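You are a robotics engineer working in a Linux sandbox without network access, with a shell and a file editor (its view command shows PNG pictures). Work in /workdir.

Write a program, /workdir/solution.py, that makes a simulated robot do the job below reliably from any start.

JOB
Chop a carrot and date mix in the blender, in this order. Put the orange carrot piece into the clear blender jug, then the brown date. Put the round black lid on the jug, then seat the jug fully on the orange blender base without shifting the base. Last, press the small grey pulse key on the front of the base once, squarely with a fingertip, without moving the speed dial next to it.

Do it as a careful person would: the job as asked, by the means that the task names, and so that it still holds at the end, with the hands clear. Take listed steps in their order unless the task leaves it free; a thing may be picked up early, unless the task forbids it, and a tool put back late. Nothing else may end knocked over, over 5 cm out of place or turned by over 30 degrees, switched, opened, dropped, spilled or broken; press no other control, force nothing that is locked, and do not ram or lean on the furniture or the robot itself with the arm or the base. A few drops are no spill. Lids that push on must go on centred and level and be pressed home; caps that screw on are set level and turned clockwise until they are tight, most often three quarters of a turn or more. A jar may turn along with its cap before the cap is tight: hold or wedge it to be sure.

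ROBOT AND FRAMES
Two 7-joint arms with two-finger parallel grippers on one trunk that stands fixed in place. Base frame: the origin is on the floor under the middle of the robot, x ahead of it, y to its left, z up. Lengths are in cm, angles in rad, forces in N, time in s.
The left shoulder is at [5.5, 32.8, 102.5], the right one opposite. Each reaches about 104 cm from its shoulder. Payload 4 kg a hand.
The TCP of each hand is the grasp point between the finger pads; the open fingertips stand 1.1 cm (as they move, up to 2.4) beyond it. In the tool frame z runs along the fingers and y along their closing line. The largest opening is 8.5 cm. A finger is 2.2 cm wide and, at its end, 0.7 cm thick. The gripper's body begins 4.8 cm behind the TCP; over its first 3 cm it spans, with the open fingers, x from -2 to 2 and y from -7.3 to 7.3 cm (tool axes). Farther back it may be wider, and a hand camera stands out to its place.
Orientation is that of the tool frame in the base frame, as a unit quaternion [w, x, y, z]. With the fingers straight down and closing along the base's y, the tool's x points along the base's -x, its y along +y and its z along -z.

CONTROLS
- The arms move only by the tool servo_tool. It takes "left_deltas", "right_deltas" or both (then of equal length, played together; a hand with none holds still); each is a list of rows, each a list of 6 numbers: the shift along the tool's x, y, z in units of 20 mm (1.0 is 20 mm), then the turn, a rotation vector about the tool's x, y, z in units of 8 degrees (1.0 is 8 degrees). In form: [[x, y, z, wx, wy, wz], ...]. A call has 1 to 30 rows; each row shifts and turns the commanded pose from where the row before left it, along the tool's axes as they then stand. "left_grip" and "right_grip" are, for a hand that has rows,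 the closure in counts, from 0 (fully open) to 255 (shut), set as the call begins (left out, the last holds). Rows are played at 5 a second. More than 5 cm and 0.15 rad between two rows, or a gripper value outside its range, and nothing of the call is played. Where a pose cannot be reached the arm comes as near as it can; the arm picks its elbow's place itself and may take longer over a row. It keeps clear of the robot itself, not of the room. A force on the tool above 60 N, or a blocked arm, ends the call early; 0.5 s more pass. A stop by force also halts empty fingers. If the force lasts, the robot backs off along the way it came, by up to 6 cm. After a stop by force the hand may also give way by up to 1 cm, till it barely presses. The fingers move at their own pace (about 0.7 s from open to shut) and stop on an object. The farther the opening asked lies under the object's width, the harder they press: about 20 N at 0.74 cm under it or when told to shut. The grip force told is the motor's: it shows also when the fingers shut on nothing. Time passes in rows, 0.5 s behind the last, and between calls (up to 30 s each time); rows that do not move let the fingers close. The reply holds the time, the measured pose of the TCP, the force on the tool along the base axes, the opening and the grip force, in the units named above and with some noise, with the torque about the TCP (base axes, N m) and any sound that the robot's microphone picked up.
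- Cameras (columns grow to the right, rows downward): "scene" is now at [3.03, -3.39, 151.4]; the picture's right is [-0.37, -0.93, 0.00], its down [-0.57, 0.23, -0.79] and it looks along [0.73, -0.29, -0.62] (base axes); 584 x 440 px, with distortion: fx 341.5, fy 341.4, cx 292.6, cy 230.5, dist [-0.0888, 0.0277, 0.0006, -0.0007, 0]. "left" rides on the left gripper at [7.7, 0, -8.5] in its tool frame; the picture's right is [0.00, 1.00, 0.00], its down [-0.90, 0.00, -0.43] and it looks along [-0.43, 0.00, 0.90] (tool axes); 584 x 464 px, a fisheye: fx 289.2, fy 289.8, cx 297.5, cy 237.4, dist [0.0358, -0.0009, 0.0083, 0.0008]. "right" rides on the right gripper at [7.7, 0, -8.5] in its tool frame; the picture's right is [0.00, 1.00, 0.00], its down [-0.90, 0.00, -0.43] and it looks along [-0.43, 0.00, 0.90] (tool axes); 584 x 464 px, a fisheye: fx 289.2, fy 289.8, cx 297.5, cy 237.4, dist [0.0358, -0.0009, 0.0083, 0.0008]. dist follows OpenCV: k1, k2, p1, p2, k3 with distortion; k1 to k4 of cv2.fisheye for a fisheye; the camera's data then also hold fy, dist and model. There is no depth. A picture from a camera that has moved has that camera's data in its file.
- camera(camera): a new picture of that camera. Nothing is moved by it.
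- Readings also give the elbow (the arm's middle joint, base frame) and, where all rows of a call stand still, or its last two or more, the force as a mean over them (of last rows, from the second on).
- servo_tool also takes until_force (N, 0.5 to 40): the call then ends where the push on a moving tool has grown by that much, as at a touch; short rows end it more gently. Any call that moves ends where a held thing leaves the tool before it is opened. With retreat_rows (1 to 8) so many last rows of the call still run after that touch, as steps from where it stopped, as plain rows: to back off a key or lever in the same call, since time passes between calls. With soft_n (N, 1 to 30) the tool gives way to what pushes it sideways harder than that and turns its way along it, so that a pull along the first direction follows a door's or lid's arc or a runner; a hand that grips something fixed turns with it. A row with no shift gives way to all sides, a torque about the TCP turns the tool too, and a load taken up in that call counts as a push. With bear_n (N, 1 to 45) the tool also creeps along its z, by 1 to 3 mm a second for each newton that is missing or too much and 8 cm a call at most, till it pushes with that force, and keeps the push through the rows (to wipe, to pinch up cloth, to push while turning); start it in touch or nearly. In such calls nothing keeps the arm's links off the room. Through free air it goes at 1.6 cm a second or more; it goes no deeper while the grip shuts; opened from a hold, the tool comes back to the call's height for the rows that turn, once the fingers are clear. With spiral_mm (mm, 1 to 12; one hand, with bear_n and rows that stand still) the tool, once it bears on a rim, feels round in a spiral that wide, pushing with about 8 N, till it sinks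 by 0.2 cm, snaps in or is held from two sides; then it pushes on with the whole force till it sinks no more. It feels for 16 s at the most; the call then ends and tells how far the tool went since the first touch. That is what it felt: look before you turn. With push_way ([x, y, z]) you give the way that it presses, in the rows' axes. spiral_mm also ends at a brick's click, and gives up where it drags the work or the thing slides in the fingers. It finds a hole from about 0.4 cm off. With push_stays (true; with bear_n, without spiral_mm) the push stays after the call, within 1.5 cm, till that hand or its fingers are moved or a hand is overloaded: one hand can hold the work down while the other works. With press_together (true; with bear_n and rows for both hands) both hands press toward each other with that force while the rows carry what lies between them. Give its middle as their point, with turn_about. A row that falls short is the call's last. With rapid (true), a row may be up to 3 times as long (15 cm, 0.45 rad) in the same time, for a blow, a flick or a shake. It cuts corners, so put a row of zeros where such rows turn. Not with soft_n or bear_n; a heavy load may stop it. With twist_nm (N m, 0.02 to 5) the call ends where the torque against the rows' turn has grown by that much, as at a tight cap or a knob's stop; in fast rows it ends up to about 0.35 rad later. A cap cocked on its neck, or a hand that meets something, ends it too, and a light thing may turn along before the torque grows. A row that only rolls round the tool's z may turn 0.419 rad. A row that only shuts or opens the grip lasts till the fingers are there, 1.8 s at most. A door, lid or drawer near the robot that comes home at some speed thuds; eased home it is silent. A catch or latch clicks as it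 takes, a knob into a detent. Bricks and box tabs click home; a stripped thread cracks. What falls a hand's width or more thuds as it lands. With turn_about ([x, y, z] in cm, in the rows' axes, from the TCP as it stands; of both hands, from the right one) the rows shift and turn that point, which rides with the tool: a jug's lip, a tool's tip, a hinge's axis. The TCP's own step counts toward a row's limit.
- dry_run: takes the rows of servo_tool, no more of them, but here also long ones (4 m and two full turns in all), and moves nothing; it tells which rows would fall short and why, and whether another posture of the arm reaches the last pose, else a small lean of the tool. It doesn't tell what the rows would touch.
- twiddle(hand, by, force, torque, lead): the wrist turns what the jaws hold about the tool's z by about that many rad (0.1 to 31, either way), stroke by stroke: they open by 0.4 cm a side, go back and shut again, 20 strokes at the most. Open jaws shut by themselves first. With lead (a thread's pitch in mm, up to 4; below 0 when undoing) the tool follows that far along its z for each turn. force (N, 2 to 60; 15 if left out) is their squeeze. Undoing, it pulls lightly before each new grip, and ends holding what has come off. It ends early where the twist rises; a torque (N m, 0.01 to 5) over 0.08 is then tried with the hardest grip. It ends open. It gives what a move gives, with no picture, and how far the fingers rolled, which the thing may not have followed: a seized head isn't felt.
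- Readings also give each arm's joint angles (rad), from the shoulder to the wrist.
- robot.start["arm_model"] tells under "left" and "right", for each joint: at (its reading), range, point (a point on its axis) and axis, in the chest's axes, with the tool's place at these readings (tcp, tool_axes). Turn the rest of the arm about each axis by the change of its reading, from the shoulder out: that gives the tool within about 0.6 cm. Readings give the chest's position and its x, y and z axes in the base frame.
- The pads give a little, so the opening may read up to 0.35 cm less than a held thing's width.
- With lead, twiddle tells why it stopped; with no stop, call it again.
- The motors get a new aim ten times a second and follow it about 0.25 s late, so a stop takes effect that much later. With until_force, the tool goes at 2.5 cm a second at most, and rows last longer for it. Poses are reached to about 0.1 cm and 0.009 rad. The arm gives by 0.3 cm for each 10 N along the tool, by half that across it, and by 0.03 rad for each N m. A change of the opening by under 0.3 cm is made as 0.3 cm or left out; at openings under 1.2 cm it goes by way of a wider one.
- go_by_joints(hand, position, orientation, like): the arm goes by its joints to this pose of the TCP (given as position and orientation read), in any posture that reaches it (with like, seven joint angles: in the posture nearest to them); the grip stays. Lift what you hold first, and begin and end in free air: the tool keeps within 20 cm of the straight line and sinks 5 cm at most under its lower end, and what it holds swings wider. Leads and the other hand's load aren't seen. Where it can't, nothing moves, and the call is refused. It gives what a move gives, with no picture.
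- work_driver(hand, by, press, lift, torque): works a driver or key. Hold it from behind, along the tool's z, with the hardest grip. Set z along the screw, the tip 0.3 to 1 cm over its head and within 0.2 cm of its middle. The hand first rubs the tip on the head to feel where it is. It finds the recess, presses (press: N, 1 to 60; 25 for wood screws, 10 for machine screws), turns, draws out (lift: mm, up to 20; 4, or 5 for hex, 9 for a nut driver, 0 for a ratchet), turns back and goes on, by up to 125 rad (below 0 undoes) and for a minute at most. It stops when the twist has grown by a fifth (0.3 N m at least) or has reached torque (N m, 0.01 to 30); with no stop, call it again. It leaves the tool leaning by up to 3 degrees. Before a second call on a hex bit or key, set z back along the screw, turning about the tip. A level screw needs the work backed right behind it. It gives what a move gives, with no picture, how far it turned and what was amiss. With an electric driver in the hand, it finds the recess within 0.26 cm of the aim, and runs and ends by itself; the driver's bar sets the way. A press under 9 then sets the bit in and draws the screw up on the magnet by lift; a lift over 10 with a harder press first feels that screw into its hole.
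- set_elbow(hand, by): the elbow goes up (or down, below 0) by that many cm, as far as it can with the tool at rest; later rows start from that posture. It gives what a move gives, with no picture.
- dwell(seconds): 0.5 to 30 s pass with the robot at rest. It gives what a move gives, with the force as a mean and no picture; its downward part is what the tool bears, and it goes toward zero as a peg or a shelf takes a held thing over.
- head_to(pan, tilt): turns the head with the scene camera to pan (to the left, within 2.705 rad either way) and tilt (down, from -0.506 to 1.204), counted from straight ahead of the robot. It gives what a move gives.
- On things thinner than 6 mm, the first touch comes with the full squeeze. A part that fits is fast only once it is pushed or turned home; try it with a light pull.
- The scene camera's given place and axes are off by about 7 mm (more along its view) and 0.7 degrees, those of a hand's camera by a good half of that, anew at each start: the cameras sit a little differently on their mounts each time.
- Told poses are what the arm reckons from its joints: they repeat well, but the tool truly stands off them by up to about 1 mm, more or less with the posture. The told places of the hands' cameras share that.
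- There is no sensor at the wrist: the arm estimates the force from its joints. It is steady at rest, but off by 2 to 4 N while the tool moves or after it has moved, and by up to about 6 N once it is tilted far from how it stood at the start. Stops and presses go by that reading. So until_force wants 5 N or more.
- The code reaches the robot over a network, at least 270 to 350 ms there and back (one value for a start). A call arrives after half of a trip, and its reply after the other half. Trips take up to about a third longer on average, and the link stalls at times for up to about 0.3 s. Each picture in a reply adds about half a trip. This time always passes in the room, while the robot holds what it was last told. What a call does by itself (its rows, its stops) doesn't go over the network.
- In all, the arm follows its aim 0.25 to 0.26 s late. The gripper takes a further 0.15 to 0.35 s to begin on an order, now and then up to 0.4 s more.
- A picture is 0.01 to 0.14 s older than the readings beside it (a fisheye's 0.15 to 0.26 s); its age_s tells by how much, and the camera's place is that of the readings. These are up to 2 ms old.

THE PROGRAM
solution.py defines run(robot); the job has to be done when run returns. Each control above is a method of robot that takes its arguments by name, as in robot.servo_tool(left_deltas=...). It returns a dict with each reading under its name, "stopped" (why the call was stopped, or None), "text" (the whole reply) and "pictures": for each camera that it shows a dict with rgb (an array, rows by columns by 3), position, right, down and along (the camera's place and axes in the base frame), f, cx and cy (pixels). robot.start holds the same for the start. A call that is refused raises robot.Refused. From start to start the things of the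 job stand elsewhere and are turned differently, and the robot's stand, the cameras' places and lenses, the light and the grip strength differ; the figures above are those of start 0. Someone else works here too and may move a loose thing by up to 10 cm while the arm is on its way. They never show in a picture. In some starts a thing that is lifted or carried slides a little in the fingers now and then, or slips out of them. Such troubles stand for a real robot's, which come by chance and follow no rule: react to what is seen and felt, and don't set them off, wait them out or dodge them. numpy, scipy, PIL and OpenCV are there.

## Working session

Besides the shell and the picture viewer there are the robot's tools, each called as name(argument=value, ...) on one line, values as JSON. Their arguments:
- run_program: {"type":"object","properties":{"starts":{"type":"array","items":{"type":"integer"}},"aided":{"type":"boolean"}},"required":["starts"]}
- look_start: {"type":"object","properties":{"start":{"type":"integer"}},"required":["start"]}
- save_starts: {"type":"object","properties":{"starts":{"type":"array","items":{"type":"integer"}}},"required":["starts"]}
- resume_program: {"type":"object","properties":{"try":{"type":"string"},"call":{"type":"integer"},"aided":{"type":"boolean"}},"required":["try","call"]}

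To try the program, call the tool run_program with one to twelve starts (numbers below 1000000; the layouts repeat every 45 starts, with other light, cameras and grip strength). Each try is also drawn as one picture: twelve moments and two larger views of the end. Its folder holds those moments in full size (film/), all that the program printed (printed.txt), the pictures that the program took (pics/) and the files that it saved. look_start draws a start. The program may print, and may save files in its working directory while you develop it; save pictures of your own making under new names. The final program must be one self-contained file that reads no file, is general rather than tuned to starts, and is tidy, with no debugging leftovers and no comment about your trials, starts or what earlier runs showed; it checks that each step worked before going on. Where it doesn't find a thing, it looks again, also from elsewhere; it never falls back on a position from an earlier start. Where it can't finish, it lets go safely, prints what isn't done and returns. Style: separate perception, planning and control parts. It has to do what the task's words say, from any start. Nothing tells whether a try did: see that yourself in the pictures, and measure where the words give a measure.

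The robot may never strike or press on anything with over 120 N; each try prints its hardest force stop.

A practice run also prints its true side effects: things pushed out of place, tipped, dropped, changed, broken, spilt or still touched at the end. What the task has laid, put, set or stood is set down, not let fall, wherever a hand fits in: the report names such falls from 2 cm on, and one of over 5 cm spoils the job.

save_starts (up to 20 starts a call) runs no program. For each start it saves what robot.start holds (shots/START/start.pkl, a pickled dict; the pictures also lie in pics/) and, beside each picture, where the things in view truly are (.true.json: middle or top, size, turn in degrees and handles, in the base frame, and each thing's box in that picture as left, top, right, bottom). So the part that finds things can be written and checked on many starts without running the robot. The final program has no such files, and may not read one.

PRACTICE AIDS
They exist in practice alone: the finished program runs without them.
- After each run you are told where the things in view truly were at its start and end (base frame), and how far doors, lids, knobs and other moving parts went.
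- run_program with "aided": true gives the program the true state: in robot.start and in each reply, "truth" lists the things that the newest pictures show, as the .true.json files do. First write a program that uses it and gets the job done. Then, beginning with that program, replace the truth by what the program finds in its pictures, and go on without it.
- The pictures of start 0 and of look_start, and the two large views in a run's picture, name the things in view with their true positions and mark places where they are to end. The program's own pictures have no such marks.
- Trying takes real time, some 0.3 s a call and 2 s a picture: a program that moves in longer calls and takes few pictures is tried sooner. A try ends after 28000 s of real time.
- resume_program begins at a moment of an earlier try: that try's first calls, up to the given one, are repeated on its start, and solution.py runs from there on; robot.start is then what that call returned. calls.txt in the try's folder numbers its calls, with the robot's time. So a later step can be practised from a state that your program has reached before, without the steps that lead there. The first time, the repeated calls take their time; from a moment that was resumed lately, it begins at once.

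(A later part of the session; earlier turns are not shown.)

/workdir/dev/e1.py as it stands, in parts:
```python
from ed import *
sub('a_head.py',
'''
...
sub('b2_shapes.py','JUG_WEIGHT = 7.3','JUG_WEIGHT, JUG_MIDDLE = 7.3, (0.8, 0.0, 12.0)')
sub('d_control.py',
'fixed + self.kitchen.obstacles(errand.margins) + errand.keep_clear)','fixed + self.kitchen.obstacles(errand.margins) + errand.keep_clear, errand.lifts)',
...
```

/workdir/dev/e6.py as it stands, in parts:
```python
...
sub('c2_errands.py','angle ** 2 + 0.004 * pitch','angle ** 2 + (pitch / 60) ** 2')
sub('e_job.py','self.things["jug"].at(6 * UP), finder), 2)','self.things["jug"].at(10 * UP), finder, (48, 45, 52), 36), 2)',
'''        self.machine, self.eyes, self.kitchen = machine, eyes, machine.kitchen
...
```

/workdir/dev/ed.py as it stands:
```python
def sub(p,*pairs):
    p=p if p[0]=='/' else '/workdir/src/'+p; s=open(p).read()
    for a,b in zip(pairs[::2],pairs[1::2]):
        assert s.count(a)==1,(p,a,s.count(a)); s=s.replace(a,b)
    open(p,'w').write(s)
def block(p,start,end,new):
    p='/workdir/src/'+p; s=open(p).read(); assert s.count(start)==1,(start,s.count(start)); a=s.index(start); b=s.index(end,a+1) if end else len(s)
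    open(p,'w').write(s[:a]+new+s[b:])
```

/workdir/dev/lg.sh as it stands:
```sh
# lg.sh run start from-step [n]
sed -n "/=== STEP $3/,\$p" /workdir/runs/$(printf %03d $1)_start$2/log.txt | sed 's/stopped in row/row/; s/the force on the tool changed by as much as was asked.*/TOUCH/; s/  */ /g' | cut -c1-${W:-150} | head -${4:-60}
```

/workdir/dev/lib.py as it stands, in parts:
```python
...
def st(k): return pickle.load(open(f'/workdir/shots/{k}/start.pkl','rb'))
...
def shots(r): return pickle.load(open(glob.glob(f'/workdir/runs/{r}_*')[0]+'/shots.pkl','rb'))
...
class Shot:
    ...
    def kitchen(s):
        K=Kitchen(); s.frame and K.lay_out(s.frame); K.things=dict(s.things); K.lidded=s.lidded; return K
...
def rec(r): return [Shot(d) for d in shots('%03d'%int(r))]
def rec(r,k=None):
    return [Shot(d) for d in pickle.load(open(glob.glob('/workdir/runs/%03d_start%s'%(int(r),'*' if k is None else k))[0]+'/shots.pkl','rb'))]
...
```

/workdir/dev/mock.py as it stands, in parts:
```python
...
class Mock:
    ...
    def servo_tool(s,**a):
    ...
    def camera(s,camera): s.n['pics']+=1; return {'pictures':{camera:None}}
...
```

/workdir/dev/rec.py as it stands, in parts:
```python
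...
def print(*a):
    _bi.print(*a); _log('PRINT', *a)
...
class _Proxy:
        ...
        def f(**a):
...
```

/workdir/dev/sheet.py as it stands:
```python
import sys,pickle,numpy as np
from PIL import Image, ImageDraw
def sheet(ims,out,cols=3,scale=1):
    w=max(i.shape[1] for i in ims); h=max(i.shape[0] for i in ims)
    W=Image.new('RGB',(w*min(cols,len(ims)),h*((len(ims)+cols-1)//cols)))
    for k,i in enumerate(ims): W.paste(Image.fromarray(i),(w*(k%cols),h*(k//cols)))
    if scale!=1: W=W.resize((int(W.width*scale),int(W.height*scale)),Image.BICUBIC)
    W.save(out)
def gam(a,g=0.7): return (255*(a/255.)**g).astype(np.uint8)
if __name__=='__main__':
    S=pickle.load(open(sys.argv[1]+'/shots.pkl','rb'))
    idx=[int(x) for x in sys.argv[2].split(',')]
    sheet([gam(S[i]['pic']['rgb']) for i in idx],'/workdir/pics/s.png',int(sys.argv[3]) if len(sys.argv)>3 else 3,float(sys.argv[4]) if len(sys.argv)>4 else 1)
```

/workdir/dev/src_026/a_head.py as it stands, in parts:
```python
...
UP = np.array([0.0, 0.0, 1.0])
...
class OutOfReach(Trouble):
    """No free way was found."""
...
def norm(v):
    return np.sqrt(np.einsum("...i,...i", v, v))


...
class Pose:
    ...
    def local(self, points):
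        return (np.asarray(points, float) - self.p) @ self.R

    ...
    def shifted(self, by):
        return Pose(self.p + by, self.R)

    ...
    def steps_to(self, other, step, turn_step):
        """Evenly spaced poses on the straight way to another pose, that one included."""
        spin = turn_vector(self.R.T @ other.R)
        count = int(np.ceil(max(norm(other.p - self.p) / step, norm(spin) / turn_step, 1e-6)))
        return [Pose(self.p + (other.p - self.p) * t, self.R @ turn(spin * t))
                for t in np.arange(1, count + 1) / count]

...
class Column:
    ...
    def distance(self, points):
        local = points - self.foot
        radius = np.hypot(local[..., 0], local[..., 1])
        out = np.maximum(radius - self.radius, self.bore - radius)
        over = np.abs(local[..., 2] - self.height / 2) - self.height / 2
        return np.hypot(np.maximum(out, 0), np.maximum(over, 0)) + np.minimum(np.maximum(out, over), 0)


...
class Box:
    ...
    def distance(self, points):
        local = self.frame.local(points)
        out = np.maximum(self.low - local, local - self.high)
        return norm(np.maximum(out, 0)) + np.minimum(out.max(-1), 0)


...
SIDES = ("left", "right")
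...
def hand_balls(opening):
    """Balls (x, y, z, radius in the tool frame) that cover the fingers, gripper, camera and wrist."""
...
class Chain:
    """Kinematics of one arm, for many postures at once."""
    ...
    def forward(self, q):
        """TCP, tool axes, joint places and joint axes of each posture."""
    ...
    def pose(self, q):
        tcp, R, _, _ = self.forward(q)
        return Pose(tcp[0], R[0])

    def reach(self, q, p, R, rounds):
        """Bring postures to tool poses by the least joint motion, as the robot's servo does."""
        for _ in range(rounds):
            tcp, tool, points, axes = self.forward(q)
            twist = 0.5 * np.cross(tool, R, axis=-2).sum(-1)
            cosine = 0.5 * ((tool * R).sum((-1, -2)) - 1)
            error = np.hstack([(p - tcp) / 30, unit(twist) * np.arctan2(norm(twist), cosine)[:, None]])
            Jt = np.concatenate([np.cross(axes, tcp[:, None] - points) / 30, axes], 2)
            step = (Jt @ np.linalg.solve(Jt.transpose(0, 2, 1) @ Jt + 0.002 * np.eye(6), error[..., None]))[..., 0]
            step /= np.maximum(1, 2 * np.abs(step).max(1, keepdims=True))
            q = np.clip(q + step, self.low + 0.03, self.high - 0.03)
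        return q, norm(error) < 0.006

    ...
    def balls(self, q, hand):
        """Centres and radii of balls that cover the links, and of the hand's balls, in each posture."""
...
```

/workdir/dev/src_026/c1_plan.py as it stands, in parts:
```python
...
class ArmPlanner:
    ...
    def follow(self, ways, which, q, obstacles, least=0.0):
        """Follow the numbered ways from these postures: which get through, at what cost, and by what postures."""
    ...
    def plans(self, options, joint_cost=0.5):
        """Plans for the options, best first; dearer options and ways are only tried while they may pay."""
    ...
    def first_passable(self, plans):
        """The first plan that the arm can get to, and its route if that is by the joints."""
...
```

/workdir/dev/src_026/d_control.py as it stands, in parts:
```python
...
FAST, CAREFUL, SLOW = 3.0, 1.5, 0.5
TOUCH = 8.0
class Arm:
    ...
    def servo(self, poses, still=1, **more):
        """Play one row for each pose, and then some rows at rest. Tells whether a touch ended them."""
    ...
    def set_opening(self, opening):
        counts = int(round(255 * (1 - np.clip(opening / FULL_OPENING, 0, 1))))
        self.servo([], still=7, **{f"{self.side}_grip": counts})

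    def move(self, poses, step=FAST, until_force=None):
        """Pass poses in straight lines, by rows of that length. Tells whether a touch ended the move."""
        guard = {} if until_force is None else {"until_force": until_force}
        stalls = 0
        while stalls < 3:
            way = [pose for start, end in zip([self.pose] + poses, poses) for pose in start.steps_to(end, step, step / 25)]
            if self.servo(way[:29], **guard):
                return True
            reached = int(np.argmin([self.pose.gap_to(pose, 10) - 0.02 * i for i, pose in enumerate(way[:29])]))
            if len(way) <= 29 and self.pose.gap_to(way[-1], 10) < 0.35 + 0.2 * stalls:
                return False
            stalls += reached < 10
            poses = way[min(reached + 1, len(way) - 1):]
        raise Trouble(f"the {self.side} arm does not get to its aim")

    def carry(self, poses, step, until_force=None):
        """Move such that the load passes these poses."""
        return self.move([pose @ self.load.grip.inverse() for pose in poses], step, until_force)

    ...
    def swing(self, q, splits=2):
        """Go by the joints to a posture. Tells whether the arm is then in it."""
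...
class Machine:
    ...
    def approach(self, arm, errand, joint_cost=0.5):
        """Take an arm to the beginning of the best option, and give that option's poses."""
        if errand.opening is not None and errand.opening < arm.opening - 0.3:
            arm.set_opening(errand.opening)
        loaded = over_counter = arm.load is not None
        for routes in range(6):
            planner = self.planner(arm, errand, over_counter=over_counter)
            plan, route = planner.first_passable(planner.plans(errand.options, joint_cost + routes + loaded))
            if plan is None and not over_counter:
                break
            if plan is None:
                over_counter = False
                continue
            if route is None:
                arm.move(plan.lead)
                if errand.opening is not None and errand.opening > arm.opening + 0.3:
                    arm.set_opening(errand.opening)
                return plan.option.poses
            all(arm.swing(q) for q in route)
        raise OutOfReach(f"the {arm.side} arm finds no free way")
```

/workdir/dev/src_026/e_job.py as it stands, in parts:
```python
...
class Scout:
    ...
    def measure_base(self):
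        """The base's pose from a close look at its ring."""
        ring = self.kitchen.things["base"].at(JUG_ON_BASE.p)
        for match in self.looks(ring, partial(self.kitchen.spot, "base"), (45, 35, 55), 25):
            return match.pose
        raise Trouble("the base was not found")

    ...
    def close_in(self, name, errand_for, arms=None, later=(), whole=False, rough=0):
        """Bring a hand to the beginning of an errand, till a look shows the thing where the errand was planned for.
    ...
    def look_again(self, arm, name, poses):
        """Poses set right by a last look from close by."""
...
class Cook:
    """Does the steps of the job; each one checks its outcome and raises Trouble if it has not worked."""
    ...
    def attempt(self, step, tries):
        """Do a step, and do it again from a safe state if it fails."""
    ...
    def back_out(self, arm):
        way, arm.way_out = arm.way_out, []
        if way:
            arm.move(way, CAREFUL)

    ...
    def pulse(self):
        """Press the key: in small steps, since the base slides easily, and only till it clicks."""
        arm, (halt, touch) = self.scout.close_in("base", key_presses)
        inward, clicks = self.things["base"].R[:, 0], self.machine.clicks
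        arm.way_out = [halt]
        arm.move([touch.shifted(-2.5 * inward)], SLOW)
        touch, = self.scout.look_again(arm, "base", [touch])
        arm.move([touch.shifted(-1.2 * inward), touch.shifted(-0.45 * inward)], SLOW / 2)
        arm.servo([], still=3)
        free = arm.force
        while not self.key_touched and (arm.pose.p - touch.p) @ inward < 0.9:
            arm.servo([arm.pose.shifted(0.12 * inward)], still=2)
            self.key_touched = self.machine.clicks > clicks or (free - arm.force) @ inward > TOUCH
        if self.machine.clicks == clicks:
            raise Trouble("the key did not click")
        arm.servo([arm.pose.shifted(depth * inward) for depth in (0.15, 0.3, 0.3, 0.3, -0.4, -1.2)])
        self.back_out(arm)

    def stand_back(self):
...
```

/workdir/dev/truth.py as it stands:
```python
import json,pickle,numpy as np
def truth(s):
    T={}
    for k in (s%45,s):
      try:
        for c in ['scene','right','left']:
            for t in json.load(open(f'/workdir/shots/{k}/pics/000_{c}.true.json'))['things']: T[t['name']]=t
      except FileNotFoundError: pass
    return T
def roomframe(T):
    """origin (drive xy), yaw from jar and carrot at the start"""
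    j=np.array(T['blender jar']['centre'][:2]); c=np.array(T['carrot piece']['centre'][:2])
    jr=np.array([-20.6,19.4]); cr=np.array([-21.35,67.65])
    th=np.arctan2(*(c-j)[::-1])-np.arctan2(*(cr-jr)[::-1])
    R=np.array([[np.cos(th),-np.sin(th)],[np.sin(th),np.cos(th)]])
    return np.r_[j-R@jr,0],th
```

```bash
cd /workdir/dev && cat lib.py | head -70; cat > t25.py <<'EOF'
from lib import *
S=rec(26,31); s0=st(31); ch=Chain(s0,'right')
a,b=S[27],S[28]
K=b.kitchen; F=K.frame
print('shoulder',F.local(ch.shoulder),ch.shoulder)
q=a.q['right']; P0=ch.pose(q); P1=ch.pose(b.q['right']); print(q,b.q['right'])
for rise in (0,):
    way=[P0]+[p.shifted(UP*(max(P0.p[2],P1.p[2])+rise-p.p[2])) for p in (P0,P1)]+[P1]
    for s,e in zip(way,way[1:]):
        for P in s.steps_to(e,3,3/25):
            q=ch.reach(q[None],P.p[None],P.R[None],5)[0][0]
            c,r=ch.balls(q,hand_balls(0)); J=ch.forward(q)[2][0]
            g=[(z.distance(c[0,:7])-r[:7]).min() for z in K.zones]
            print(F.local(P.p).round(),'elbow',F.local(J[3]).round(1),np.argmin(g),round(min(g),1))
print(q)
EOF
./py t25.py
```

```text
import glob,pickle,json,sys,os
for _f in sorted(glob.glob('/workdir/src/*.py')): exec(compile(open(_f).read(),_f,'exec'))
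from sheet import sheet,gam
from truth import truth,roomframe
np.set_printoptions(precision=2,suppress=True,linewidth=170)
def st(k): return pickle.load(open(f'/workdir/shots/{k}/start.pkl','rb'))
STARTS=list(range(45))+[45,47,71,90,116]
def tp(state,h):
    w,x,y,z=state[h+'_orientation']; return Pose(np.array(state[h+'_position'],float),Rotation.from_quat([x,y,z,w]).as_matrix())
def u8(v,g=.6): return gam(np.clip(v.rgb,0,255),g).copy()
def draw(v,items,k=2,crop=None,g=.6,size=None):
    """items: (outline,pose[,colour])"""
    P=[]
    for it in items:
        e=it[0](it[1].local(v.eye)); p,n,s=e.pictured(v,it[1]); P.append((p[s],it[2] if len(it)>2 else (0,255,0)))
    im=u8(v,g); o=np.zeros(2)
    if crop is not None:
        if np.isscalar(crop):
            a=np.vstack([p for p,_ in P]) if sum(len(p) for p,_ in P) else np.array([[0,0],[580,460]]); c=(a.min(0)+a.max(0))/2; r=(a.max(0)-a.min(0)).max()/2+crop; crop=(c[0]-r,c[1]-r,c[0]+r,c[1]+r)
        o=np.array(crop[:2],float); wh=np.array(crop[2:])-o
    else: wh=np.array(im.shape[1::-1])
    if size: k=size/wh.max()
    im=cv2.warpAffine(im,np.array([[k,0,-k*o[0]],[0,k,-k*o[1]]],float),tuple(np.round(wh*k).astype(int)),flags=cv2.INTER_CUBIC)
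    for p,c in P:
        for u in (p-o)*k: cv2.circle(im,(int(u[0]*16),int(u[1]*16)),16,c,-1,cv2.LINE_AA,4)
    return im
ERR0={'right':Pose(np.array([-.11,-.035,-.4]),turn(np.array([-.5,.1,-.33])/100)),'left':Pose(np.array([.46,.48,.28]),turn(np.array([-.38,.15,.46])/100)),'scene':Pose(np.zeros(3))}
def shots(r): return pickle.load(open(glob.glob(f'/workdir/runs/{r}_*')[0]+'/shots.pkl','rb'))
def view0(s): return View(s['pic'],told_camera(s['pic'])@ERR0[s['cam']])
def circ(r,h,n=60):
    a=np.arange(n)*2*np.pi/n; E=Edges(heading(a)*r+UP*h,heading(a+np.pi/2),heading(a)); return lambda eye:E
def TP_(T,name):
    t=T[name]; c=np.array(t['centre'] if 'centre' in t else t['top'],float); y=t['yaw']*DEG
    if name=='blender jar': y+=np.pi/2; return Pose.upright(c-2.3*heading(y)-UP*12.55,y)
    if name=='blender drive': return Pose.upright(c-UP*16.6,y+np.pi/2)
    return Pose.upright(c-UP*{'blender lid':2.6,'carrot piece':1.4,'date':.9}[name],y)

class Shot:
    def __init__(s,d):
        s.__dict__.update(d); P=lambda x: None if x is None else Pose(*x)
        s.things={k:P(v) for k,v in d['things'].items()}; s.tools={k:P(v) for k,v in d['tools'].items()}; s.frame=P(d['frame']); s.camera=P(d['camera'])
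    @property
    def picture(s): return dict(s.pic,rgb=cv2.imdecode(s.pic['rgb'],1))
    @property
    def view(s): return View(s.picture,s.camera,s.white,s.blockers)
    @property
    def kitchen(s):
        K=Kitchen(); s.frame and K.lay_out(s.frame); K.things=dict(s.things); K.lidded=s.lidded; return K
    def true(s,n):
        T=s.allT
        if n=='jug' and 'blender beater' in s.T: return Pose.upright(np.array(T['blender beater']['centre'])-3.1*UP,(T['blender jar']['yaw']+90)*DEG)
        return TP_(T,{'base':'blender drive','jug':'blender jar','lid':'blender lid','carrot':'carrot piece','date':'date'}[n])
def rec(r): return [Shot(d) for d in shots('%03d'%int(r))]
def rec(r,k=None):
    return [Shot(d) for d in pickle.load(open(glob.glob('/workdir/runs/%03d_start%s'%(int(r),'*' if k is None else k))[0]+'/shots.pkl','rb'))]
def true_jug(T):
    if 'blender jar' not in T or 'blender jar mouth' not in T: return None
    y=(T['blender jar']['yaw']+90)*DEG; m=np.array(T['blender jar mouth']['top']); c=np.array(T['blender jar']['centre'])
    z=UP
    for _ in range(4):
        x=unit(heading(y)-z*(heading(y)@z)); z=unit(m-T['blender beater']['centre']) if 'blender beater' in T else unit(m-(c-2.3*x))
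    return Pose(m-25*z,np.column_stack([x,np.cross(z,x),z]))
shoulder [-77.78  29.12  17.57] [  5.48 -33.16 102.47]
[ 0.23  0.19  0.19  1.36  0.63  0.82 -0.83] [-0.69  0.93 -0.07  2.11  0.54 -1.45 -0.02]
[-17.  13.  42.] elbow [-69.2  29.6  58.9] 9 16.5
[-18.  10.  42.] elbow [-71.8  29.   59.3] 9 16.4
[-18.   7.  42.] elbow [-73.4  28.6  59.5] 9 16.3
[-19.   5.  42.] elbow [-74.   28.1  59.5] 9 16.1
[-19.   2.  42.] elbow [-73.5  26.9  59.4] 9 15.4
[-20.  -1.  42.] elbow [-71.8  25.5  59.1] 9 14.5
[-20.  -3.  42.] elbow [-69.5  23.1  58.5] 9 13.1
[-20.  -3.  40.] elbow [-68.1  22.2  58. ] 9 12.6
[-20.  -3.  37.] elbow [-66.6  21.2  57.5] 9 12.0
[-20.  -3.  34.] elbow [-65.   20.   56.7] 9 11.3
[-20.  -3.  31.] elbow [-63.2  18.8  55.8] 9 10.1
[-20.  -3.  28.] elbow [-61.3  17.4  54.7] 9 8.9
[-20.  -3.  26.] elbow [-59.3  16.   53.2] 9 7.7
[-20.  -3.  23.] elbow [-57.3  14.5  51.6] 9 6.7
[-20.  -3.  20.] elbow [-55.4  13.   49.7] 9 5.9
[-20.  -3.  17.] elbow [-53.6  11.6  47.5] 9 5.5
[-20.  -3.  14.] elbow [-51.9  10.2  45.2] 9 5.6
[-20.  -3.  12.] elbow [-50.3   8.9  42.6] 9 5.5
[-0.51  0.93  0.18  2.11  0.5  -1.55 -0.18]
```

```bash
cd /workdir/dev && cat > t25.py <<'EOF'
from lib import *
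for k in (31,10,43,7,1,3,5,9,19,26):
    S=rec(26,k); s0=st(k); ch=Chain(s0,'right')
    for b in [s for s in S if s.step=='pulse'][-2:]:
        K=b.kitchen; F=K.frame; q=b.q['right']
        c,r=ch.balls(q,hand_balls(0)); J=ch.forward(q)[2][0]
        g=[(z.distance(c[0,:7])-r[:7]).min() for z in K.zones]; g2=[(z.distance(c[0,7:])-r[7:]).min() for z in K.zones]
        print(k,q,'sh',F.local(J[1]).round(),'elbow',F.local(J[3]).round(1),'wrist',F.local(J[5]).round(1),np.argmin(g),round(min(g),1),np.argmin(g2),round(min(g2),1))
EOF
./py t25.py; ls ../runs/026_start31 ../runs/026_start31/film; grep -c "" ../runs/026_start31/calls.txt; grep -n " 253\.\| 252\." ../runs/026_start31/calls.txt; grep -l leant ../runs/*/log.txt
```

```text
31 [-0.69  0.93 -0.07  2.11  0.54 -1.45 -0.02] sh [-78.  29.  18.] elbow [-54.4   4.5  42.8] wrist [-50.4   3.8  11.6] 9 0.3 6 2.1
31 [-0.64  0.95 -0.08  1.98  0.49 -1.35 -0.04] sh [-78.  29.  18.] elbow [-52.8   5.8  42.2] wrist [-45.9   3.5  11.6] 9 2.1 6 2.1
10 [-0.37  1.01  0.56  2.17  0.43 -1.75  1.13] sh [-76.  28.  18.] elbow [-42.5  14.6  39.7] wrist [-50.4   3.4  11.4] 9 11.3 6 1.9
10 [-0.3   0.99  0.53  2.08  0.35 -1.59  1.11] sh [-76.  27.  18.] elbow [-42.3  16.5  40.2] wrist [-46.    3.6  11.8] 9 11.6 6 2.3
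43 [-0.66  0.84  0.03  2.15 -2.63  1.36  1.48] sh [-78.  27.  18.] elbow [-53.8   6.8  45.6] wrist [-50.3   3.7  14.5] 9 2.3 9 4.0
43 [-0.6   0.86  0.02  2.03 -2.68  1.25  1.45] sh [-78.  27.  18.] elbow [-52.2   8.   45. ] wrist [-45.8   3.4  14.6] 9 3.8 6 5.1
7 [-0.65  0.92  0.11  2.2  -2.62  1.59  1.48] sh [-75.  27.  18.] elbow [-49.3   5.9  43. ] wrist [-50.2   3.7  11.7] 9 4.4 6 2.2
7 [-0.59  0.93  0.09  2.09 -2.68  1.49  1.45] sh [-75.  27.  18.] elbow [-48.    7.3  42.7] wrist [-46.    3.5  11.6] 9 6.0 6 2.1
1 [-0.85  0.85  0.15  2.17  0.63 -1.46 -1.73] sh [-74.  30.  18.] elbow [-50.7   8.3  45.1] wrist [-50.3   3.5  14. ] 9 5.5 9 4.0
1 [-0.81  0.86  0.12  2.05  0.6  -1.34 -1.77] sh [-73.  31.  18.] elbow [-49.4   9.9  44.9] wrist [-45.9   3.3  14.3] 9 7.4 6 4.8
3 [-0.85  0.93  0.16  2.2   0.64 -1.64  1.45] sh [-72.  30.  18.] elbow [-48.    6.3  42.7] wrist [-50.4   3.7  11.4] 9 6.1 6 1.9
3 [-0.79  0.93  0.13  2.1   0.56 -1.52  1.42] sh [-72.  30.  18.] elbow [-46.5   8.   42.8] wrist [-45.8   3.5  11.7] 9 8.1 6 2.2
5 [-0.77  0.93  0.17  2.29  0.61 -1.71 -1.65] sh [-71.  27.  18.] elbow [-46.3   4.3  42.8] wrist [-50.4   3.4  11.6] 7 5.8 6 2.1
5 [-0.69  0.93  0.14  2.19  0.51 -1.59 -1.68] sh [-71.  27.  18.] elbow [-44.8   6.4  42.8] wrist [-45.9   3.6  11.5] 9 7.7 6 2.0
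9 [-0.58  0.91  0.52  2.1  -2.46  1.59  1.15] sh [-72.  34.  18.] elbow [-44.5  15.3  43.1] wrist [-50.2   3.6  14.5] 9 12.8 9 4.0
9 [-0.52  0.92  0.48  2.02 -2.53  1.49  1.11] sh [-72.  34.  18.] elbow [-43.3  16.5  42.9] wrist [-45.8   3.3  14.4] 9 14.8 6 4.9
19 [-0.82  0.93  0.09  2.31  0.61 -1.69 -0.01] sh [-71.  26.  18.] elbow [-47.1   2.4  42.7] wrist [-50.4   3.7  11.5] 7 4.3 6 2.0
19 [-0.76  0.93  0.05  2.2   0.53 -1.58 -0.04] sh [-71.  27.  18.] elbow [-45.7   4.5  42.8] wrist [-45.8   3.7  11.3] 7 6.2 6 1.8
26 [-1.95  0.87  0.18  2.04 -2.    1.52 -1.85] sh [-58.  42.  18.] elbow [-48.1  11.4  44.6] wrist [-50.2   3.4  14.2] 9 8.6 9 4.0
26 [-1.86  0.87  0.14  2.03 -2.12  1.44 -1.85] sh [-59.  41.  18.] elbow [-45.8  11.9  44.8] wrist [-45.7   3.5  14.5] 9 11.1 6 5.0
../runs/026_start31:
calls.txt
film
film.png
log.txt
pics
printed.txt
shots.pkl
solution.py

../runs/026_start31/film:
00_0s.png
01_21s.png
02_44s.png
03_60s.png
04_85s.png
05_105s.png
06_119s.png
07_136s.png
08_170s.png
09_200s.png
10_237s.png
11_278s.png
105
92:92 252.6 s servo_tool
93:93 252.9 s camera
../runs/020_start2/log.txt
../runs/026_start31/log.txt
```

View /workdir/runs/026_start31/film.png

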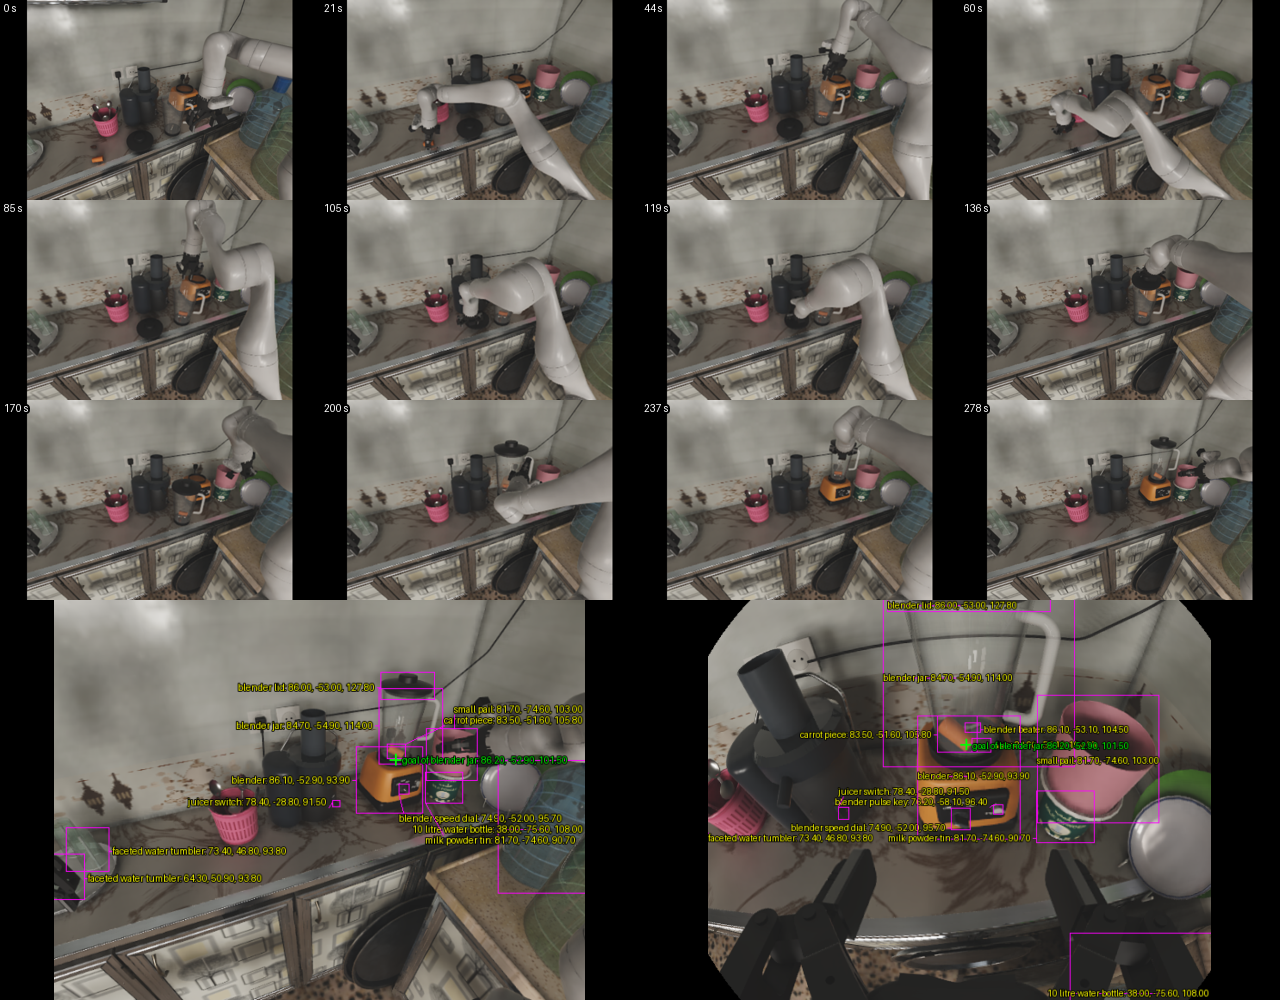

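```bash
cd /workdir/dev && cat > t26.py <<'EOF'
from lib import *
import re
out=[]
for d in sorted(glob.glob('../runs/02[5-9]_*')):
    k=int(d.split('start')[1]); D=pickle.load(open(d+'/shots.pkl','rb')); s0=st(k%45); ch={h[0].upper():(Chain(s0,h),h) for h in SIDES}
    pend={}
    for l in open(d+'/log.txt'):
        m=re.search(r'plan (.) .*lead (\S+) .*\[(.*)\]',l)
        if m:
            pend[m[1]]=(np.array(m[3].split(),float),l.split()[0],m[2]) if m[2]!='None' else None
        m=re.search(r'PIC (\d+)',l)
        if m:
            for h,p in pend.items():
                if p:
                    c,side=ch[h]; q=D[int(m[1])]['q'][side]; f=c.forward([q,p[0]])
                    if norm(f[0][0]-f[0][1])<1.5: out.append((norm(f[2][0,3]-f[2][1,3]),d[8:],p[1],p[2],D[int(m[1])]['step'],q-p[0]))
            pend={}
e=np.array([o[0] for o in out]); print(len(e),np.percentile(e,[50,75,90,95,99]))
for o in sorted(out,key=lambda o:-o[0])[:22]: print('%.1f'%o[0],*o[1:])
EOF
./py t26.py
```

```text
Traceback (most recent call last):
  File "/workdir/dev/t26.py", line 15, in <module>
    c,side=ch[h]; q=D[int(m[1])]['q'][side]; f=c.forward([q,p[0]])
                    ~~~~~~~~~~~~^^^^^
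KeyError: 'q'
```

```bash
cd /workdir/dev && sed -i 's/02\[5-9\]/02[6-9]/' t26.py && ./py t26.py
```

```text
166 [0.22 0.33 0.7  1.5  4.74]
6.8 026_start3 312 3 pulse [-0.19 -0.04 -0.27 -0.01  0.06  0.12  0.18]
5.4 026_start9 272 3 pulse [-0.13 -0.07 -0.2  -0.    0.05 -0.11  0.14]
4.4 026_start31 247 3 pulse [-0.13  0.01 -0.17 -0.    0.02  0.07  0.12]
4.3 026_start7 190 3 seat_jug [-0.2  -0.05 -0.29 -0.    0.08 -0.13  0.  ]
4.2 026_start7 143 1 put_lid_on [ 0.18  0.01  0.29  0.   -0.2  -0.09  0.14]
2.5 026_start19 54 1 carrot [-0.23  0.01 -0.16 -0.   -0.04 -0.06  0.05]
1.9 026_start43 94 1 date [ 0.07 -0.02  0.16 -0.02 -0.11  0.06  0.04]
1.8 026_start9 20 1 carrot [ 0.05 -0.02  0.12 -0.   -0.08  0.03  0.04]
1.5 026_start7 272 1 seat_jug [-0.07  0.02 -0.27 -0.    0.22 -0.02 -0.05]
1.5 026_start5 20 1 carrot [ 0.04 -0.01  0.12  0.   -0.09  0.02  0.04]
1.4 026_start7 20 1 carrot [ 0.03 -0.02  0.18 -0.01 -0.16  0.04  0.05]
1.4 026_start9 102 3 put_lid_on [ 0.09 -0.    0.12  0.01 -0.06  0.    0.05]
1.3 026_start43 252 3 pulse [-0.04  0.   -0.06 -0.   -0.   -0.02  0.04]
1.1 026_start7 73 1 date [ 0.03 -0.01  0.09 -0.   -0.08  0.    0.03]
0.9 026_start1 0 1 survey [-0.    0.02 -0.04  0.    0.03  0.02 -0.02]
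0.8 026_start7 55 1 carrot [ 0.05 -0.01  0.09  0.01 -0.03  0.    0.02]
0.7 026_start35 105 3 put_lid_on [ 0.07  0.01  0.03  0.01  0.02 -0.   -0.02]
0.7 026_start43 18 1 carrot [ 0.   -0.02 -0.    0.03 -0.   -0.01 -0.  ]
0.6 026_start1 282 1 seat_jug [-0.1  -0.01 -0.12 -0.01  0.05  0.01 -0.04]
0.6 026_start31 174 1 seat_jug [ 0.02 -0.    0.03  0.   -0.   -0.02 -0.01]
0.6 026_start7 216 1 seat_jug [ 0.02 -0.01  0.02  0.   -0.    0.01  0.01]
0.5 026_start35 63 3 date [ 0.02 -0.01  0.04 -0.01 -0.02  0.    0.02]
```

```bash
cd /workdir && cat > solution.py <<'EOF'
import numpy as np
def run(robot):
    p0=np.array(robot.start['right_position']); print(p0, robot.start['right_ft_force'])
    for i in range(6):
        r=robot.servo_tool(right_deltas=[[0,0,0.06,0,0,0],[0]*6,[0]*6])
        c=robot.camera(camera='right')
        print(np.round(np.array(r['right_position'])-p0,2), r['right_ft_force'], r['right_gripper_width'], 'click' in r['text'], [(t['name'][8:],t.get('centre',t.get('top')),{k:v for k,v in t.items() if k not in ('name','centre','top','box','size','yaw','tilt')}) for t in c['truth'] if t['name'] in('blender pulse key','blender')])
    r=robot.servo_tool(right_deltas=[[0,0,-.5,0,0,0]]*3); print(r['text'][-200:])
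EOF
```

```text
(no output)
```

resume_program(try="026_start1", call=116, aided=true)

```text
start 1: the program ran to its end; ended at 323 s after 13 calls; force stops 3, the hardest at 105 N; side effects: none; picture: runs/027_start1/film.png
truly, at the start (base frame, cm): carrot piece middle [61.1, -1.4, 86.3], turned 175.0 degrees; blender jar middle [57.4, -49.5, 97.5], turned 130.0 degrees; date middle [66.8, 8.9, 85.8], turned 158.0 degrees; blender lid middle [60.0, -18.9, 87.5], turned 83.0 degrees; blender pulse key middle [65.3, -73.7, 96.4], slid to -0.0 (shut 0.0, open 0.4); blender speed dial middle [65.2, -67.5, 95.7], turned to 0.0 degrees (shut 0.0, open 100.0); blender beater middle [59.1, -48.1, 88.0], turned to -0.0 degrees (shut 0.0, open 360.0); faceted water tumbler middle [76.2, 35.4, 93.8], turned 175.0 degrees; juicer switch middle [73.4, -45.5, 91.5], turned to -0.0 degrees (shut 0.0, open 44.0)
truly, at the end (base frame, cm): carrot piece middle [62.0, -49.1, 88.5], turned 142.0 degrees; blender jar middle [57.5, -48.2, 97.5], turned 104.0 degrees; date middle [62.1, -44.7, 88.0], turned -62.0 degrees; blender lid middle [59.5, -47.7, 111.3], turned 47.0 degrees; blender jar mouth top [59.7, -47.7, 109.9], turned 104.0 degrees; blender drive top [76.1, -70.7, 101.5], turned -95.0 degrees; blender speed dial middle [65.2, -67.5, 95.7], turned to 0.0 degrees (shut 0.0, open 100.0); end high cupboard door middle [68.8, -26.5, 177.1], turned to -0.0 degrees (shut 0.0, open 100.0); tea high cupboard door middle [72.7, 15.5, 177.1], turned to -0.0 degrees (shut 0.0, open 100.0); faceted water tumbler middle [76.2, 35.4, 93.8], turned 175.0 degrees
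truly, parts that move: blender pulse key slides from 0 (shut) to 4 (open) mm: -0 at the start, -0 to -0 on the way, -0 at the end; blender speed dial turns from 0 (shut) to 100 (open) degrees: 0 at the start, 0 to 0 on the way, 0 at the end; blender beater turns from 0 (shut) to 360 (open) degrees: -0 at the start, -35.2 to -0 on the way, -35.2 at the end; juicer switch turns from 0 (shut) to 44 (open) degrees: -0 at the start, -0 to -0 on the way, -0 at the end; tin low cupboard door turns from 0 (shut) to 100 (open) degrees: 0 at the start, 0 to 0 on the way, 0 at the end; end high cupboard door turns from 0 (shut) to 100 (open) degrees: -0 at the start, -0 to -0 on the way, -0 at the end; tea high cupboard door turns from 0 (shut) to 100 (open) degrees: -0 at the start, -0 to -0 on the way, -0 at the end
[ 67.42 -10.83 159.28] [-11.3, -6.0, -3.7]
[0.01 0.04 0.02] [-11.2, -6.4, -3.3] 0.0 False []
[0.01 0.16 0.13] [-13.4, -6.5, -4.5] 0.0 False []
[0.02 0.27 0.21] [-13.5, -6.3, -4.1] 0.0 False []
[0.02 0.28 0.22] [-15.0, -7.5, -4.5] 0.0 False []
[0.02 0.35 0.25] [-17.2, -7.9, -5.5] 0.0 False []
[0.03 0.41 0.3 ] [-18.1, -8.7, -6.0] 0.0 False []
ool's z of: [1.222, -4.712]
chest position: [-0.02, -0.01, 102.47]
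chest axes: [[1.0, 0.0, 0.0], [0.0, 1.0, 0.0], [0.0, 0.0, 1.0]]
head pan, tilt: [-0.497, 0.654]
stops so far: 5, the hardest at 105 N
```

```bash
cd /workdir/dev && cat > /tmp/e.py <<'EOF'
from ed import *
sub('d_control.py','''    def carry(self, poses, step, until_force=None):''','''    def follow(self, poses):
        """Pass poses part by part, for as long as the elbow goes the way that is foreseen. Tells whether it did."""
        way, q = self.pose.steps_along(poses, FAST), self.q[None]
        for part in np.array_split(np.array(way), np.ceil(len(way) / 10)):
            self.move(list(part))
            for pose in part:
                q, _ = self.chain.reach(q, pose.p, pose.R, 4)
            if norm(self.chain.elbow(q) - self.chain.elbow(self.q)) > 1.5:
                return False
        return True

    def carry(self, poses, step, until_force=None):''',
'''            way = [pose for start, end in zip([self.pose] + poses, poses) for pose in start.steps_to(end, step, step / 25)]
''','''            way = self.pose.steps_along(poses, step)
''')
block('d_control.py','''        for routes in range(6):''','''        raise OutOfReach(f"the {arm.side} arm finds no free way")''','''        for _ in range(8):
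            planner = self.planner(arm, errand, over_counter=over_counter)
            plan, route = planner.first_passable(planner.plans(errand.options, joint_cost + loaded))
            if plan is None and not over_counter:
                break
            if plan is None:
                over_counter = False
            elif route is not None:
                all(arm.swing(q) for q in route)
                joint_cost += 1
            elif arm.follow(plan.lead):
                if errand.opening is not None and errand.opening > arm.opening + 0.3:
                    arm.set_opening(errand.opening)
                return plan.option.poses
''')
sub('a_head.py','''    @property
    def yaw(self):''','''    def steps_along(self, poses, step):
        """Poses at most a step apart on the way through these poses; turns count at a lever of 25 cm."""
        return [pose for start, end in zip([self] + poses, poses) for pose in start.steps_to(end, step, step / 25)]

    @property
    def yaw(self):''','''    def reach(self, q, p, R, rounds):''','''    def elbow(self, q):
        return self.forward(q)[2][0, 3]

    def reach(self, q, p, R, rounds):''')
EOF
./py /tmp/e.py; V=1 ./py mock.py 31 | tail -n 4; cat build.sh
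```

```text
   pulse R cost 1.39 (1.06) lead 3 route None [-20.  -3.  12.] yaw -13 pitch 0 [-0.43  0.95  0.3   2.11  0.48 -1.59 -0.26] 15s
   stand_back R cost 0.17 (0.00) lead 3 route None [-24.  18.  28.] yaw -36 pitch 16 [ 0.64  0.19  0.35  2.19 -1.23 -0.81  0.72] 15s
Done.
     lrrrrrr {'servo': 75, 'joints': 6, 'pics': 24} t 224 cpu 15 gap (1.6, 'right', 14, 'date') [1.3, 3.2, 0.6, 0.7, 1.4, 0.2]
cd /workdir; if [ "$1" = final ]; then cat src/*.py > solution.py; else cat src/*.py dev/rec.py $1 > solution.py; fi; python -c "import ast;ast.parse(open('/workdir/solution.py').read())"; wc -l solution.py
```

```bash
cd /workdir && cat > dev/x2.py <<'EOF'
def _pulse(self):
    arm, (halt, touch) = self.scout.close_in("base", key_presses)
    inward, clicks = self.things["base"].R[:, 0], self.machine.clicks
    arm.way_out = [halt]
    arm.move([touch.shifted(-2.5 * inward)], SLOW)
    touch, = self.scout.look_again(arm, "base", [touch])
    arm.move([touch.shifted(-1.2 * inward), touch.shifted(-0.45 * inward)], SLOW / 2)
    arm.servo([], still=3)
    free = arm.force; out = []
    def note(): out.append('%.2f/%.1f%s' % ((arm.pose.p - touch.p) @ inward, (free - arm.force) @ inward, '*' * (self.machine.clicks - clicks)))
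    while not self.key_touched and (arm.pose.p - touch.p) @ inward < 0.9:
        arm.servo([arm.pose.shifted(0.12 * inward)], still=2); note()
        self.key_touched = self.machine.clicks > clicks or (free - arm.force) @ inward > TOUCH
    if self.kitchen.frame.yaw < 0:
        arm.servo([arm.pose.shifted(depth * inward) for depth in (0.15, 0.3)], still=2); note()
        for i in range(3): arm.servo([arm.pose.shifted(0.12 * inward)], still=2); note()
        arm.servo([arm.pose.shifted(depth * inward) for depth in (-0.7, -1.5)]); note()
    else:
        arm.servo([arm.pose.shifted(depth * inward) for depth in (0.2, 0.4, 0.55, 0.55, 0.55, 0.55, -0.4, -1.2)]); note()
    print(*out)
    self.back_out(arm)
Cook.pulse = _pulse
def _run(robot):
    cook = Cook(robot)
    cook.attempt(cook.scout.survey, 1); cook.scout.measure_base(); cook.attempt(cook.pulse, 1)
EOF
sh dev/build.sh dev/x2.py
```

```text
2227 solution.py
```

run_program(starts=[1,10], aided=true)

```text
start 1: the program ran to its end; ended at 73 s after 35 calls; force stops 0; side effects: none; picture: runs/028_start1/film.png
truly, at the start (base frame, cm): carrot piece middle [61.1, -1.4, 86.3], turned 175.0 degrees; blender jar middle [57.4, -49.5, 97.5], turned 130.0 degrees; date middle [66.8, 8.9, 85.8], turned 158.0 degrees; blender lid middle [60.0, -18.9, 87.5], turned 83.0 degrees; blender pulse key middle [65.3, -73.7, 96.4], slid to -0.0 (shut 0.0, open 0.4); blender speed dial middle [65.2, -67.5, 95.7], turned to 0.0 degrees (shut 0.0, open 100.0); blender beater middle [59.1, -48.1, 88.0], turned to -0.0 degrees (shut 0.0, open 360.0); faceted water tumbler middle [76.2, 35.4, 93.8], turned 175.0 degrees; juicer switch middle [73.4, -45.5, 91.5], turned to -0.0 degrees (shut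 0.0, open 44.0)
truly, at the end (base frame, cm): carrot piece middle [61.1, -1.4, 86.3], turned 175.0 degrees; blender jar middle [57.4, -49.5, 97.5], turned 130.0 degrees; date middle [66.8, 8.9, 85.8], turned 158.0 degrees; blender lid middle [60.0, -18.9, 87.5], turned 83.0 degrees; blender jar mouth top [59.1, -48.1, 109.9], turned 130.0 degrees; blender drive top [76.3, -70.8, 101.5], turned -95.0 degrees; blender pulse key middle [65.5, -74.0, 96.4], slid to -0.0 (shut 0.0, open 0.4); blender speed dial middle [65.4, -67.8, 95.7], turned to 0.0 degrees (shut 0.0, open 100.0); blender middle [76.2, -70.8, 93.9], turned -95.0 degrees; small pail middle [67.2, -91.0, 103.0], turned 175.0 degrees; milk powder tin middle [67.2, -91.0, 90.7], turned -135.0 degrees; blender beater middle [59.1, -48.1, 88.0], turned to -0.0 degrees (shut 0.0, open 360.0); juicer switch middle [73.4, -45.5, 91.5], turned to -0.0 degrees (shut 0.0, open 44.0); 10 litre water bottle middle [24.2, -83.0, 108.0], turned 175.0 degrees; blue-rimmed plate middle [50.1, -106.8, 94.6], turned -166.0 degrees; plate stand middle [49.8, -105.9, 95.1], turned -165.0 degrees
truly, parts that move: blender pulse key slides from 0 (shut) to 4 (open) mm: -0 at the start, -0 to 4 on the way, -0 at the end; blender speed dial turns from 0 (shut) to 100 (open) degrees: 0 at the start, 0 to 0 on the way, 0 at the end; blender beater turns from 0 (shut) to 360 (open) degrees: -0 at the start, -0 to -0 on the way, -0 at the end; juicer switch turns from 0 (shut) to 44 (open) degrees: -0 at the start, -0 to -0 on the way, -0 at the end
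-0.36/0.2 -0.27/-0.1 -0.10/0.0 -0.03/0.4 0.12/2.1 0.17/2.4 0.29/3.4* 0.43/6.5* 0.47/9.3* 0.52/9.3* 0.64/10.5* -0.44/0.4*
t 72 real 172 cpu 9 pics 8

start 10: the program ran to its end; ended at 61 s after 26 calls; force stops 0; side effects: none; picture: runs/028_start10/film.png
truly, at the start (base frame, cm): carrot piece middle [59.7, 6.9, 86.3], turned -179.0 degrees; blender jar middle [61.1, -41.4, 97.5], turned 136.0 degrees; date middle [70.2, 11.1, 85.8], turned -71.0 degrees; blender lid middle [62.4, -17.8, 87.5], turned -179.0 degrees; blender jar mouth top [62.6, -39.8, 109.9], turned 136.0 degrees; blender drive top [81.9, -60.5, 101.5], turned -89.0 degrees; blender beater middle [62.6, -39.8, 88.0], turned to -0.0 degrees (shut 0.0, open 360.0); faceted water tumbler middle [70.8, 45.0, 93.8], turned -179.0 degrees; 20 litre water bottle middle [10.4, -67.4, 111.0], turned -179.0 degrees; juicer switch middle [76.6, -35.7, 91.5], turned to -0.0 degrees (shut 0.0, open 44.0)
truly, at the end (base frame, cm): carrot piece middle [59.7, 6.9, 86.3], turned -179.0 degrees; blender jar middle [61.1, -41.4, 97.5], turned 136.0 degrees; date middle [70.2, 11.1, 85.8], turned -71.0 degrees; blender lid middle [62.4, -17.8, 87.5], turned -179.0 degrees; blender jar mouth top [62.6, -39.8, 109.9], turned 136.0 degrees; blender drive top [82.0, -60.6, 101.5], turned -89.0 degrees; blender pulse key middle [71.5, -64.8, 96.4], slid to -0.0 (shut 0.0, open 0.4); blender speed dial middle [70.8, -58.6, 95.7], turned to 0.0 degrees (shut 0.0, open 100.0); blender middle [81.9, -60.6, 93.9], turned -89.0 degrees; small pail middle [75.1, -81.6, 103.0], turned -179.0 degrees; milk powder tin middle [75.1, -81.6, 90.7], turned -129.0 degrees; blender beater middle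 [62.6, -39.8, 88.0], turned to -0.0 degrees (shut 0.0, open 360.0); juicer switch middle [76.6, -35.7, 91.5], turned to -0.0 degrees (shut 0.0, open 44.0); 10 litre water bottle middle [31.6, -78.1, 108.0], turned -179.0 degrees; blue-rimmed plate middle [59.8, -99.1, 94.6], turned -160.0 degrees; plate stand middle [59.4, -98.3, 95.1], turned -159.0 degrees
truly, parts that move: blender beater turns from 0 (shut) to 360 (open) degrees: -0 at the start, -0 to -0 on the way, -0 at the end; juicer switch turns from 0 (shut) to 44 (open) degrees: -0 at the start, -0 to -0 on the way, -0 at the end; blender speed dial turns from 0 (shut) to 100 (open) degrees: 0 at the start, 0 to 0 on the way, 0 at the end; blender pulse key slides from 0 (shut) to 4 (open) mm: -0 at the start, -0 to 2.8 on the way, -0 at the end
-0.36/-1.2 -0.22/-1.0 -0.14/-0.3 -0.03/1.8 0.10/3.2 0.17/4.6* -0.87/-2.6*
t 60 real 130 cpu 10 pics 8
```

```bash
cd /workdir/dev && cat > t27.py <<'EOF'
import glob,re,numpy as np
for d in sorted(glob.glob('../runs/02[1-9]_*')+glob.glob('../runs/03*')):
    try: t=open(d+'/log.txt').read()
    except OSError: continue
    if 'STEP pulse' not in t: continue
    L=[l for l in t.split('STEP pulse')[1].split('\n') if ' servo 3 ' in l and 'w 0.0' in l]
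    F=[np.array(re.search(r'F \[(.*?)\]',l)[1].split(),float) for l in L if float(re.search(r'\[(.*?)\]',l)[1].split()[0])>-15]
    print(d[8:],len(F),'%.1f'%np.linalg.norm((F[-1]-F[1])[:2]),end=' | ')
EOF
python t27.py; W=150 sh lg.sh 26 10 put_lid_on 24 | tail -n 20
```

```text
021_start2 7 3.0 |  108 R servo 7 _grip=0 [-21. 44. 13.] F [ 0.5 -0.5 -3.2] w 8.52
 108 PIC 13 right eye [-17. 42.7 23.9]
 108 see 13 r jug s0.72 n71 nohandle err [-0.15 -0.02 -0.07] 0deg
 108 see 13 r lid s0.90 n48 err [-0.1 0.07 0.07]
 114 R servo 18 force=8.0 [-19. 43.1 5.5] F [ 1.5 -0.5 -2.6] w 8.52
 117 R servo 7 _grip=255 [-19. 43.2 5.6] F [ 2.6 -1.4 2.2] w 5.84
 119 R servo 5 [-19. 43.1 10.3] F [-0.2 -0.9 0. ] w 5.84
 119 plan R cost 0.30 (0.08) lead 1 route None yaw -15 pitch 72 [ 0.69 0.51 0.43 0.74 -0.03 1.66 -0.61]
 121 R servo 10 [-20.6 46.5 22.3] F [ 0.9 -1.3 -0.9] w 0.23 !! heard: thud row 5 (right hand): the held thing left the tool; the commanded pose is now
 121 PRINT Trouble: the lid slipped out of the fingers.
 121 plan R cost 0.21 (0.17) lead 1 route None yaw -20 pitch 71 [ 0.78 0.51 0.47 1.49 -0.02 0.95 -0.73]
 123 R servo 5 [-23. 47.4 12.9] F [ 1.4 -3.6 -1.1] w 0.0
 127 R servo 7 _grip=0 [-22.9 47.4 13. ] F [ 1.4 -3.5 -1.1] w 8.48
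 127 PIC 14 right eye [-18.9 46. 23.8]
 127 see 14 r jug s0.65 n71 nohandle err [-0.15 -0.07 -0.09] 0deg
 127 see 14 r lid s0.89 n48 err [-0.05 0.05 -0.05]
 133 R servo 19 force=8.0 [-19.9 45.5 5.4] F [ 2. -0.4 -1.4] w 8.48
 136 R servo 7 _grip=255 [-19.8 45.5 5.6] F [1.4 1.7 0.4] w 5.84
 138 R servo 5 [-20.1 45.5 10.2] F [ 1.7 -0.8 -2.8] w 5.84
 138 plan R cost 0.26 (0.05) lead 1 route None yaw -16 pitch 71 [ 0.69 0.52 0.43 0.74 -0.03 1.66 -0.61]Traceback (most recent call last):
  File "/workdir/dev/t27.py", line 8, in <module>
    print(d[8:],len(F),'%.1f'%np.linalg.norm((F[-1]-F[1])[:2]),end=' | ')
                                              ~^^^^
IndexError: list index out of range
```

```bash
cd /workdir/dev && sed -i 's/^    print(d/    if len(F)>1: print(d/' t27.py && python t27.py
```

```text
021_start2 7 3.0 | 022_start26 7 2.9 | 022_start4 7 1.8 | 025_start0 7 2.2 | 025_start15 7 2.3 | 025_start33 7 1.7 | 025_start42 7 3.8 | 025_start44 7 4.2 | 025_start6 8 2.8 | 026_start1 6 2.7 | 026_start10 7 2.5 | 026_start19 8 5.6 | 026_start26 7 3.4 | 026_start27 6 4.1 | 026_start3 6 3.7 | 026_start31 5 4.3 | 026_start35 8 3.0 | 026_start43 7 3.9 | 026_start5 6 3.6 | 026_start7 6 1.6 | 026_start9 7 3.3 | 
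```

```bash
cd /workdir/dev && cat > /tmp/e.py <<'EOF'
from ed import *
sub('e_job.py','''(free - arm.force) @ inward > TOUCH''','''(free - arm.force) @ inward > 1.5 * TOUCH''',
'''        arm.servo([arm.pose.shifted(depth * inward) for depth in (0.15, 0.3, 0.3, 0.3, -0.4, -1.2)])
        self.back_out(arm)
''','''        arm.servo([arm.pose.shifted(0.25 * inward)])
        self.back_out(arm)
''','''and only till it clicks."""''','''and only a little past its click."""''')
EOF
./py /tmp/e.py; cd ..; sh dev/build.sh
```

```text
2202 solution.py
```

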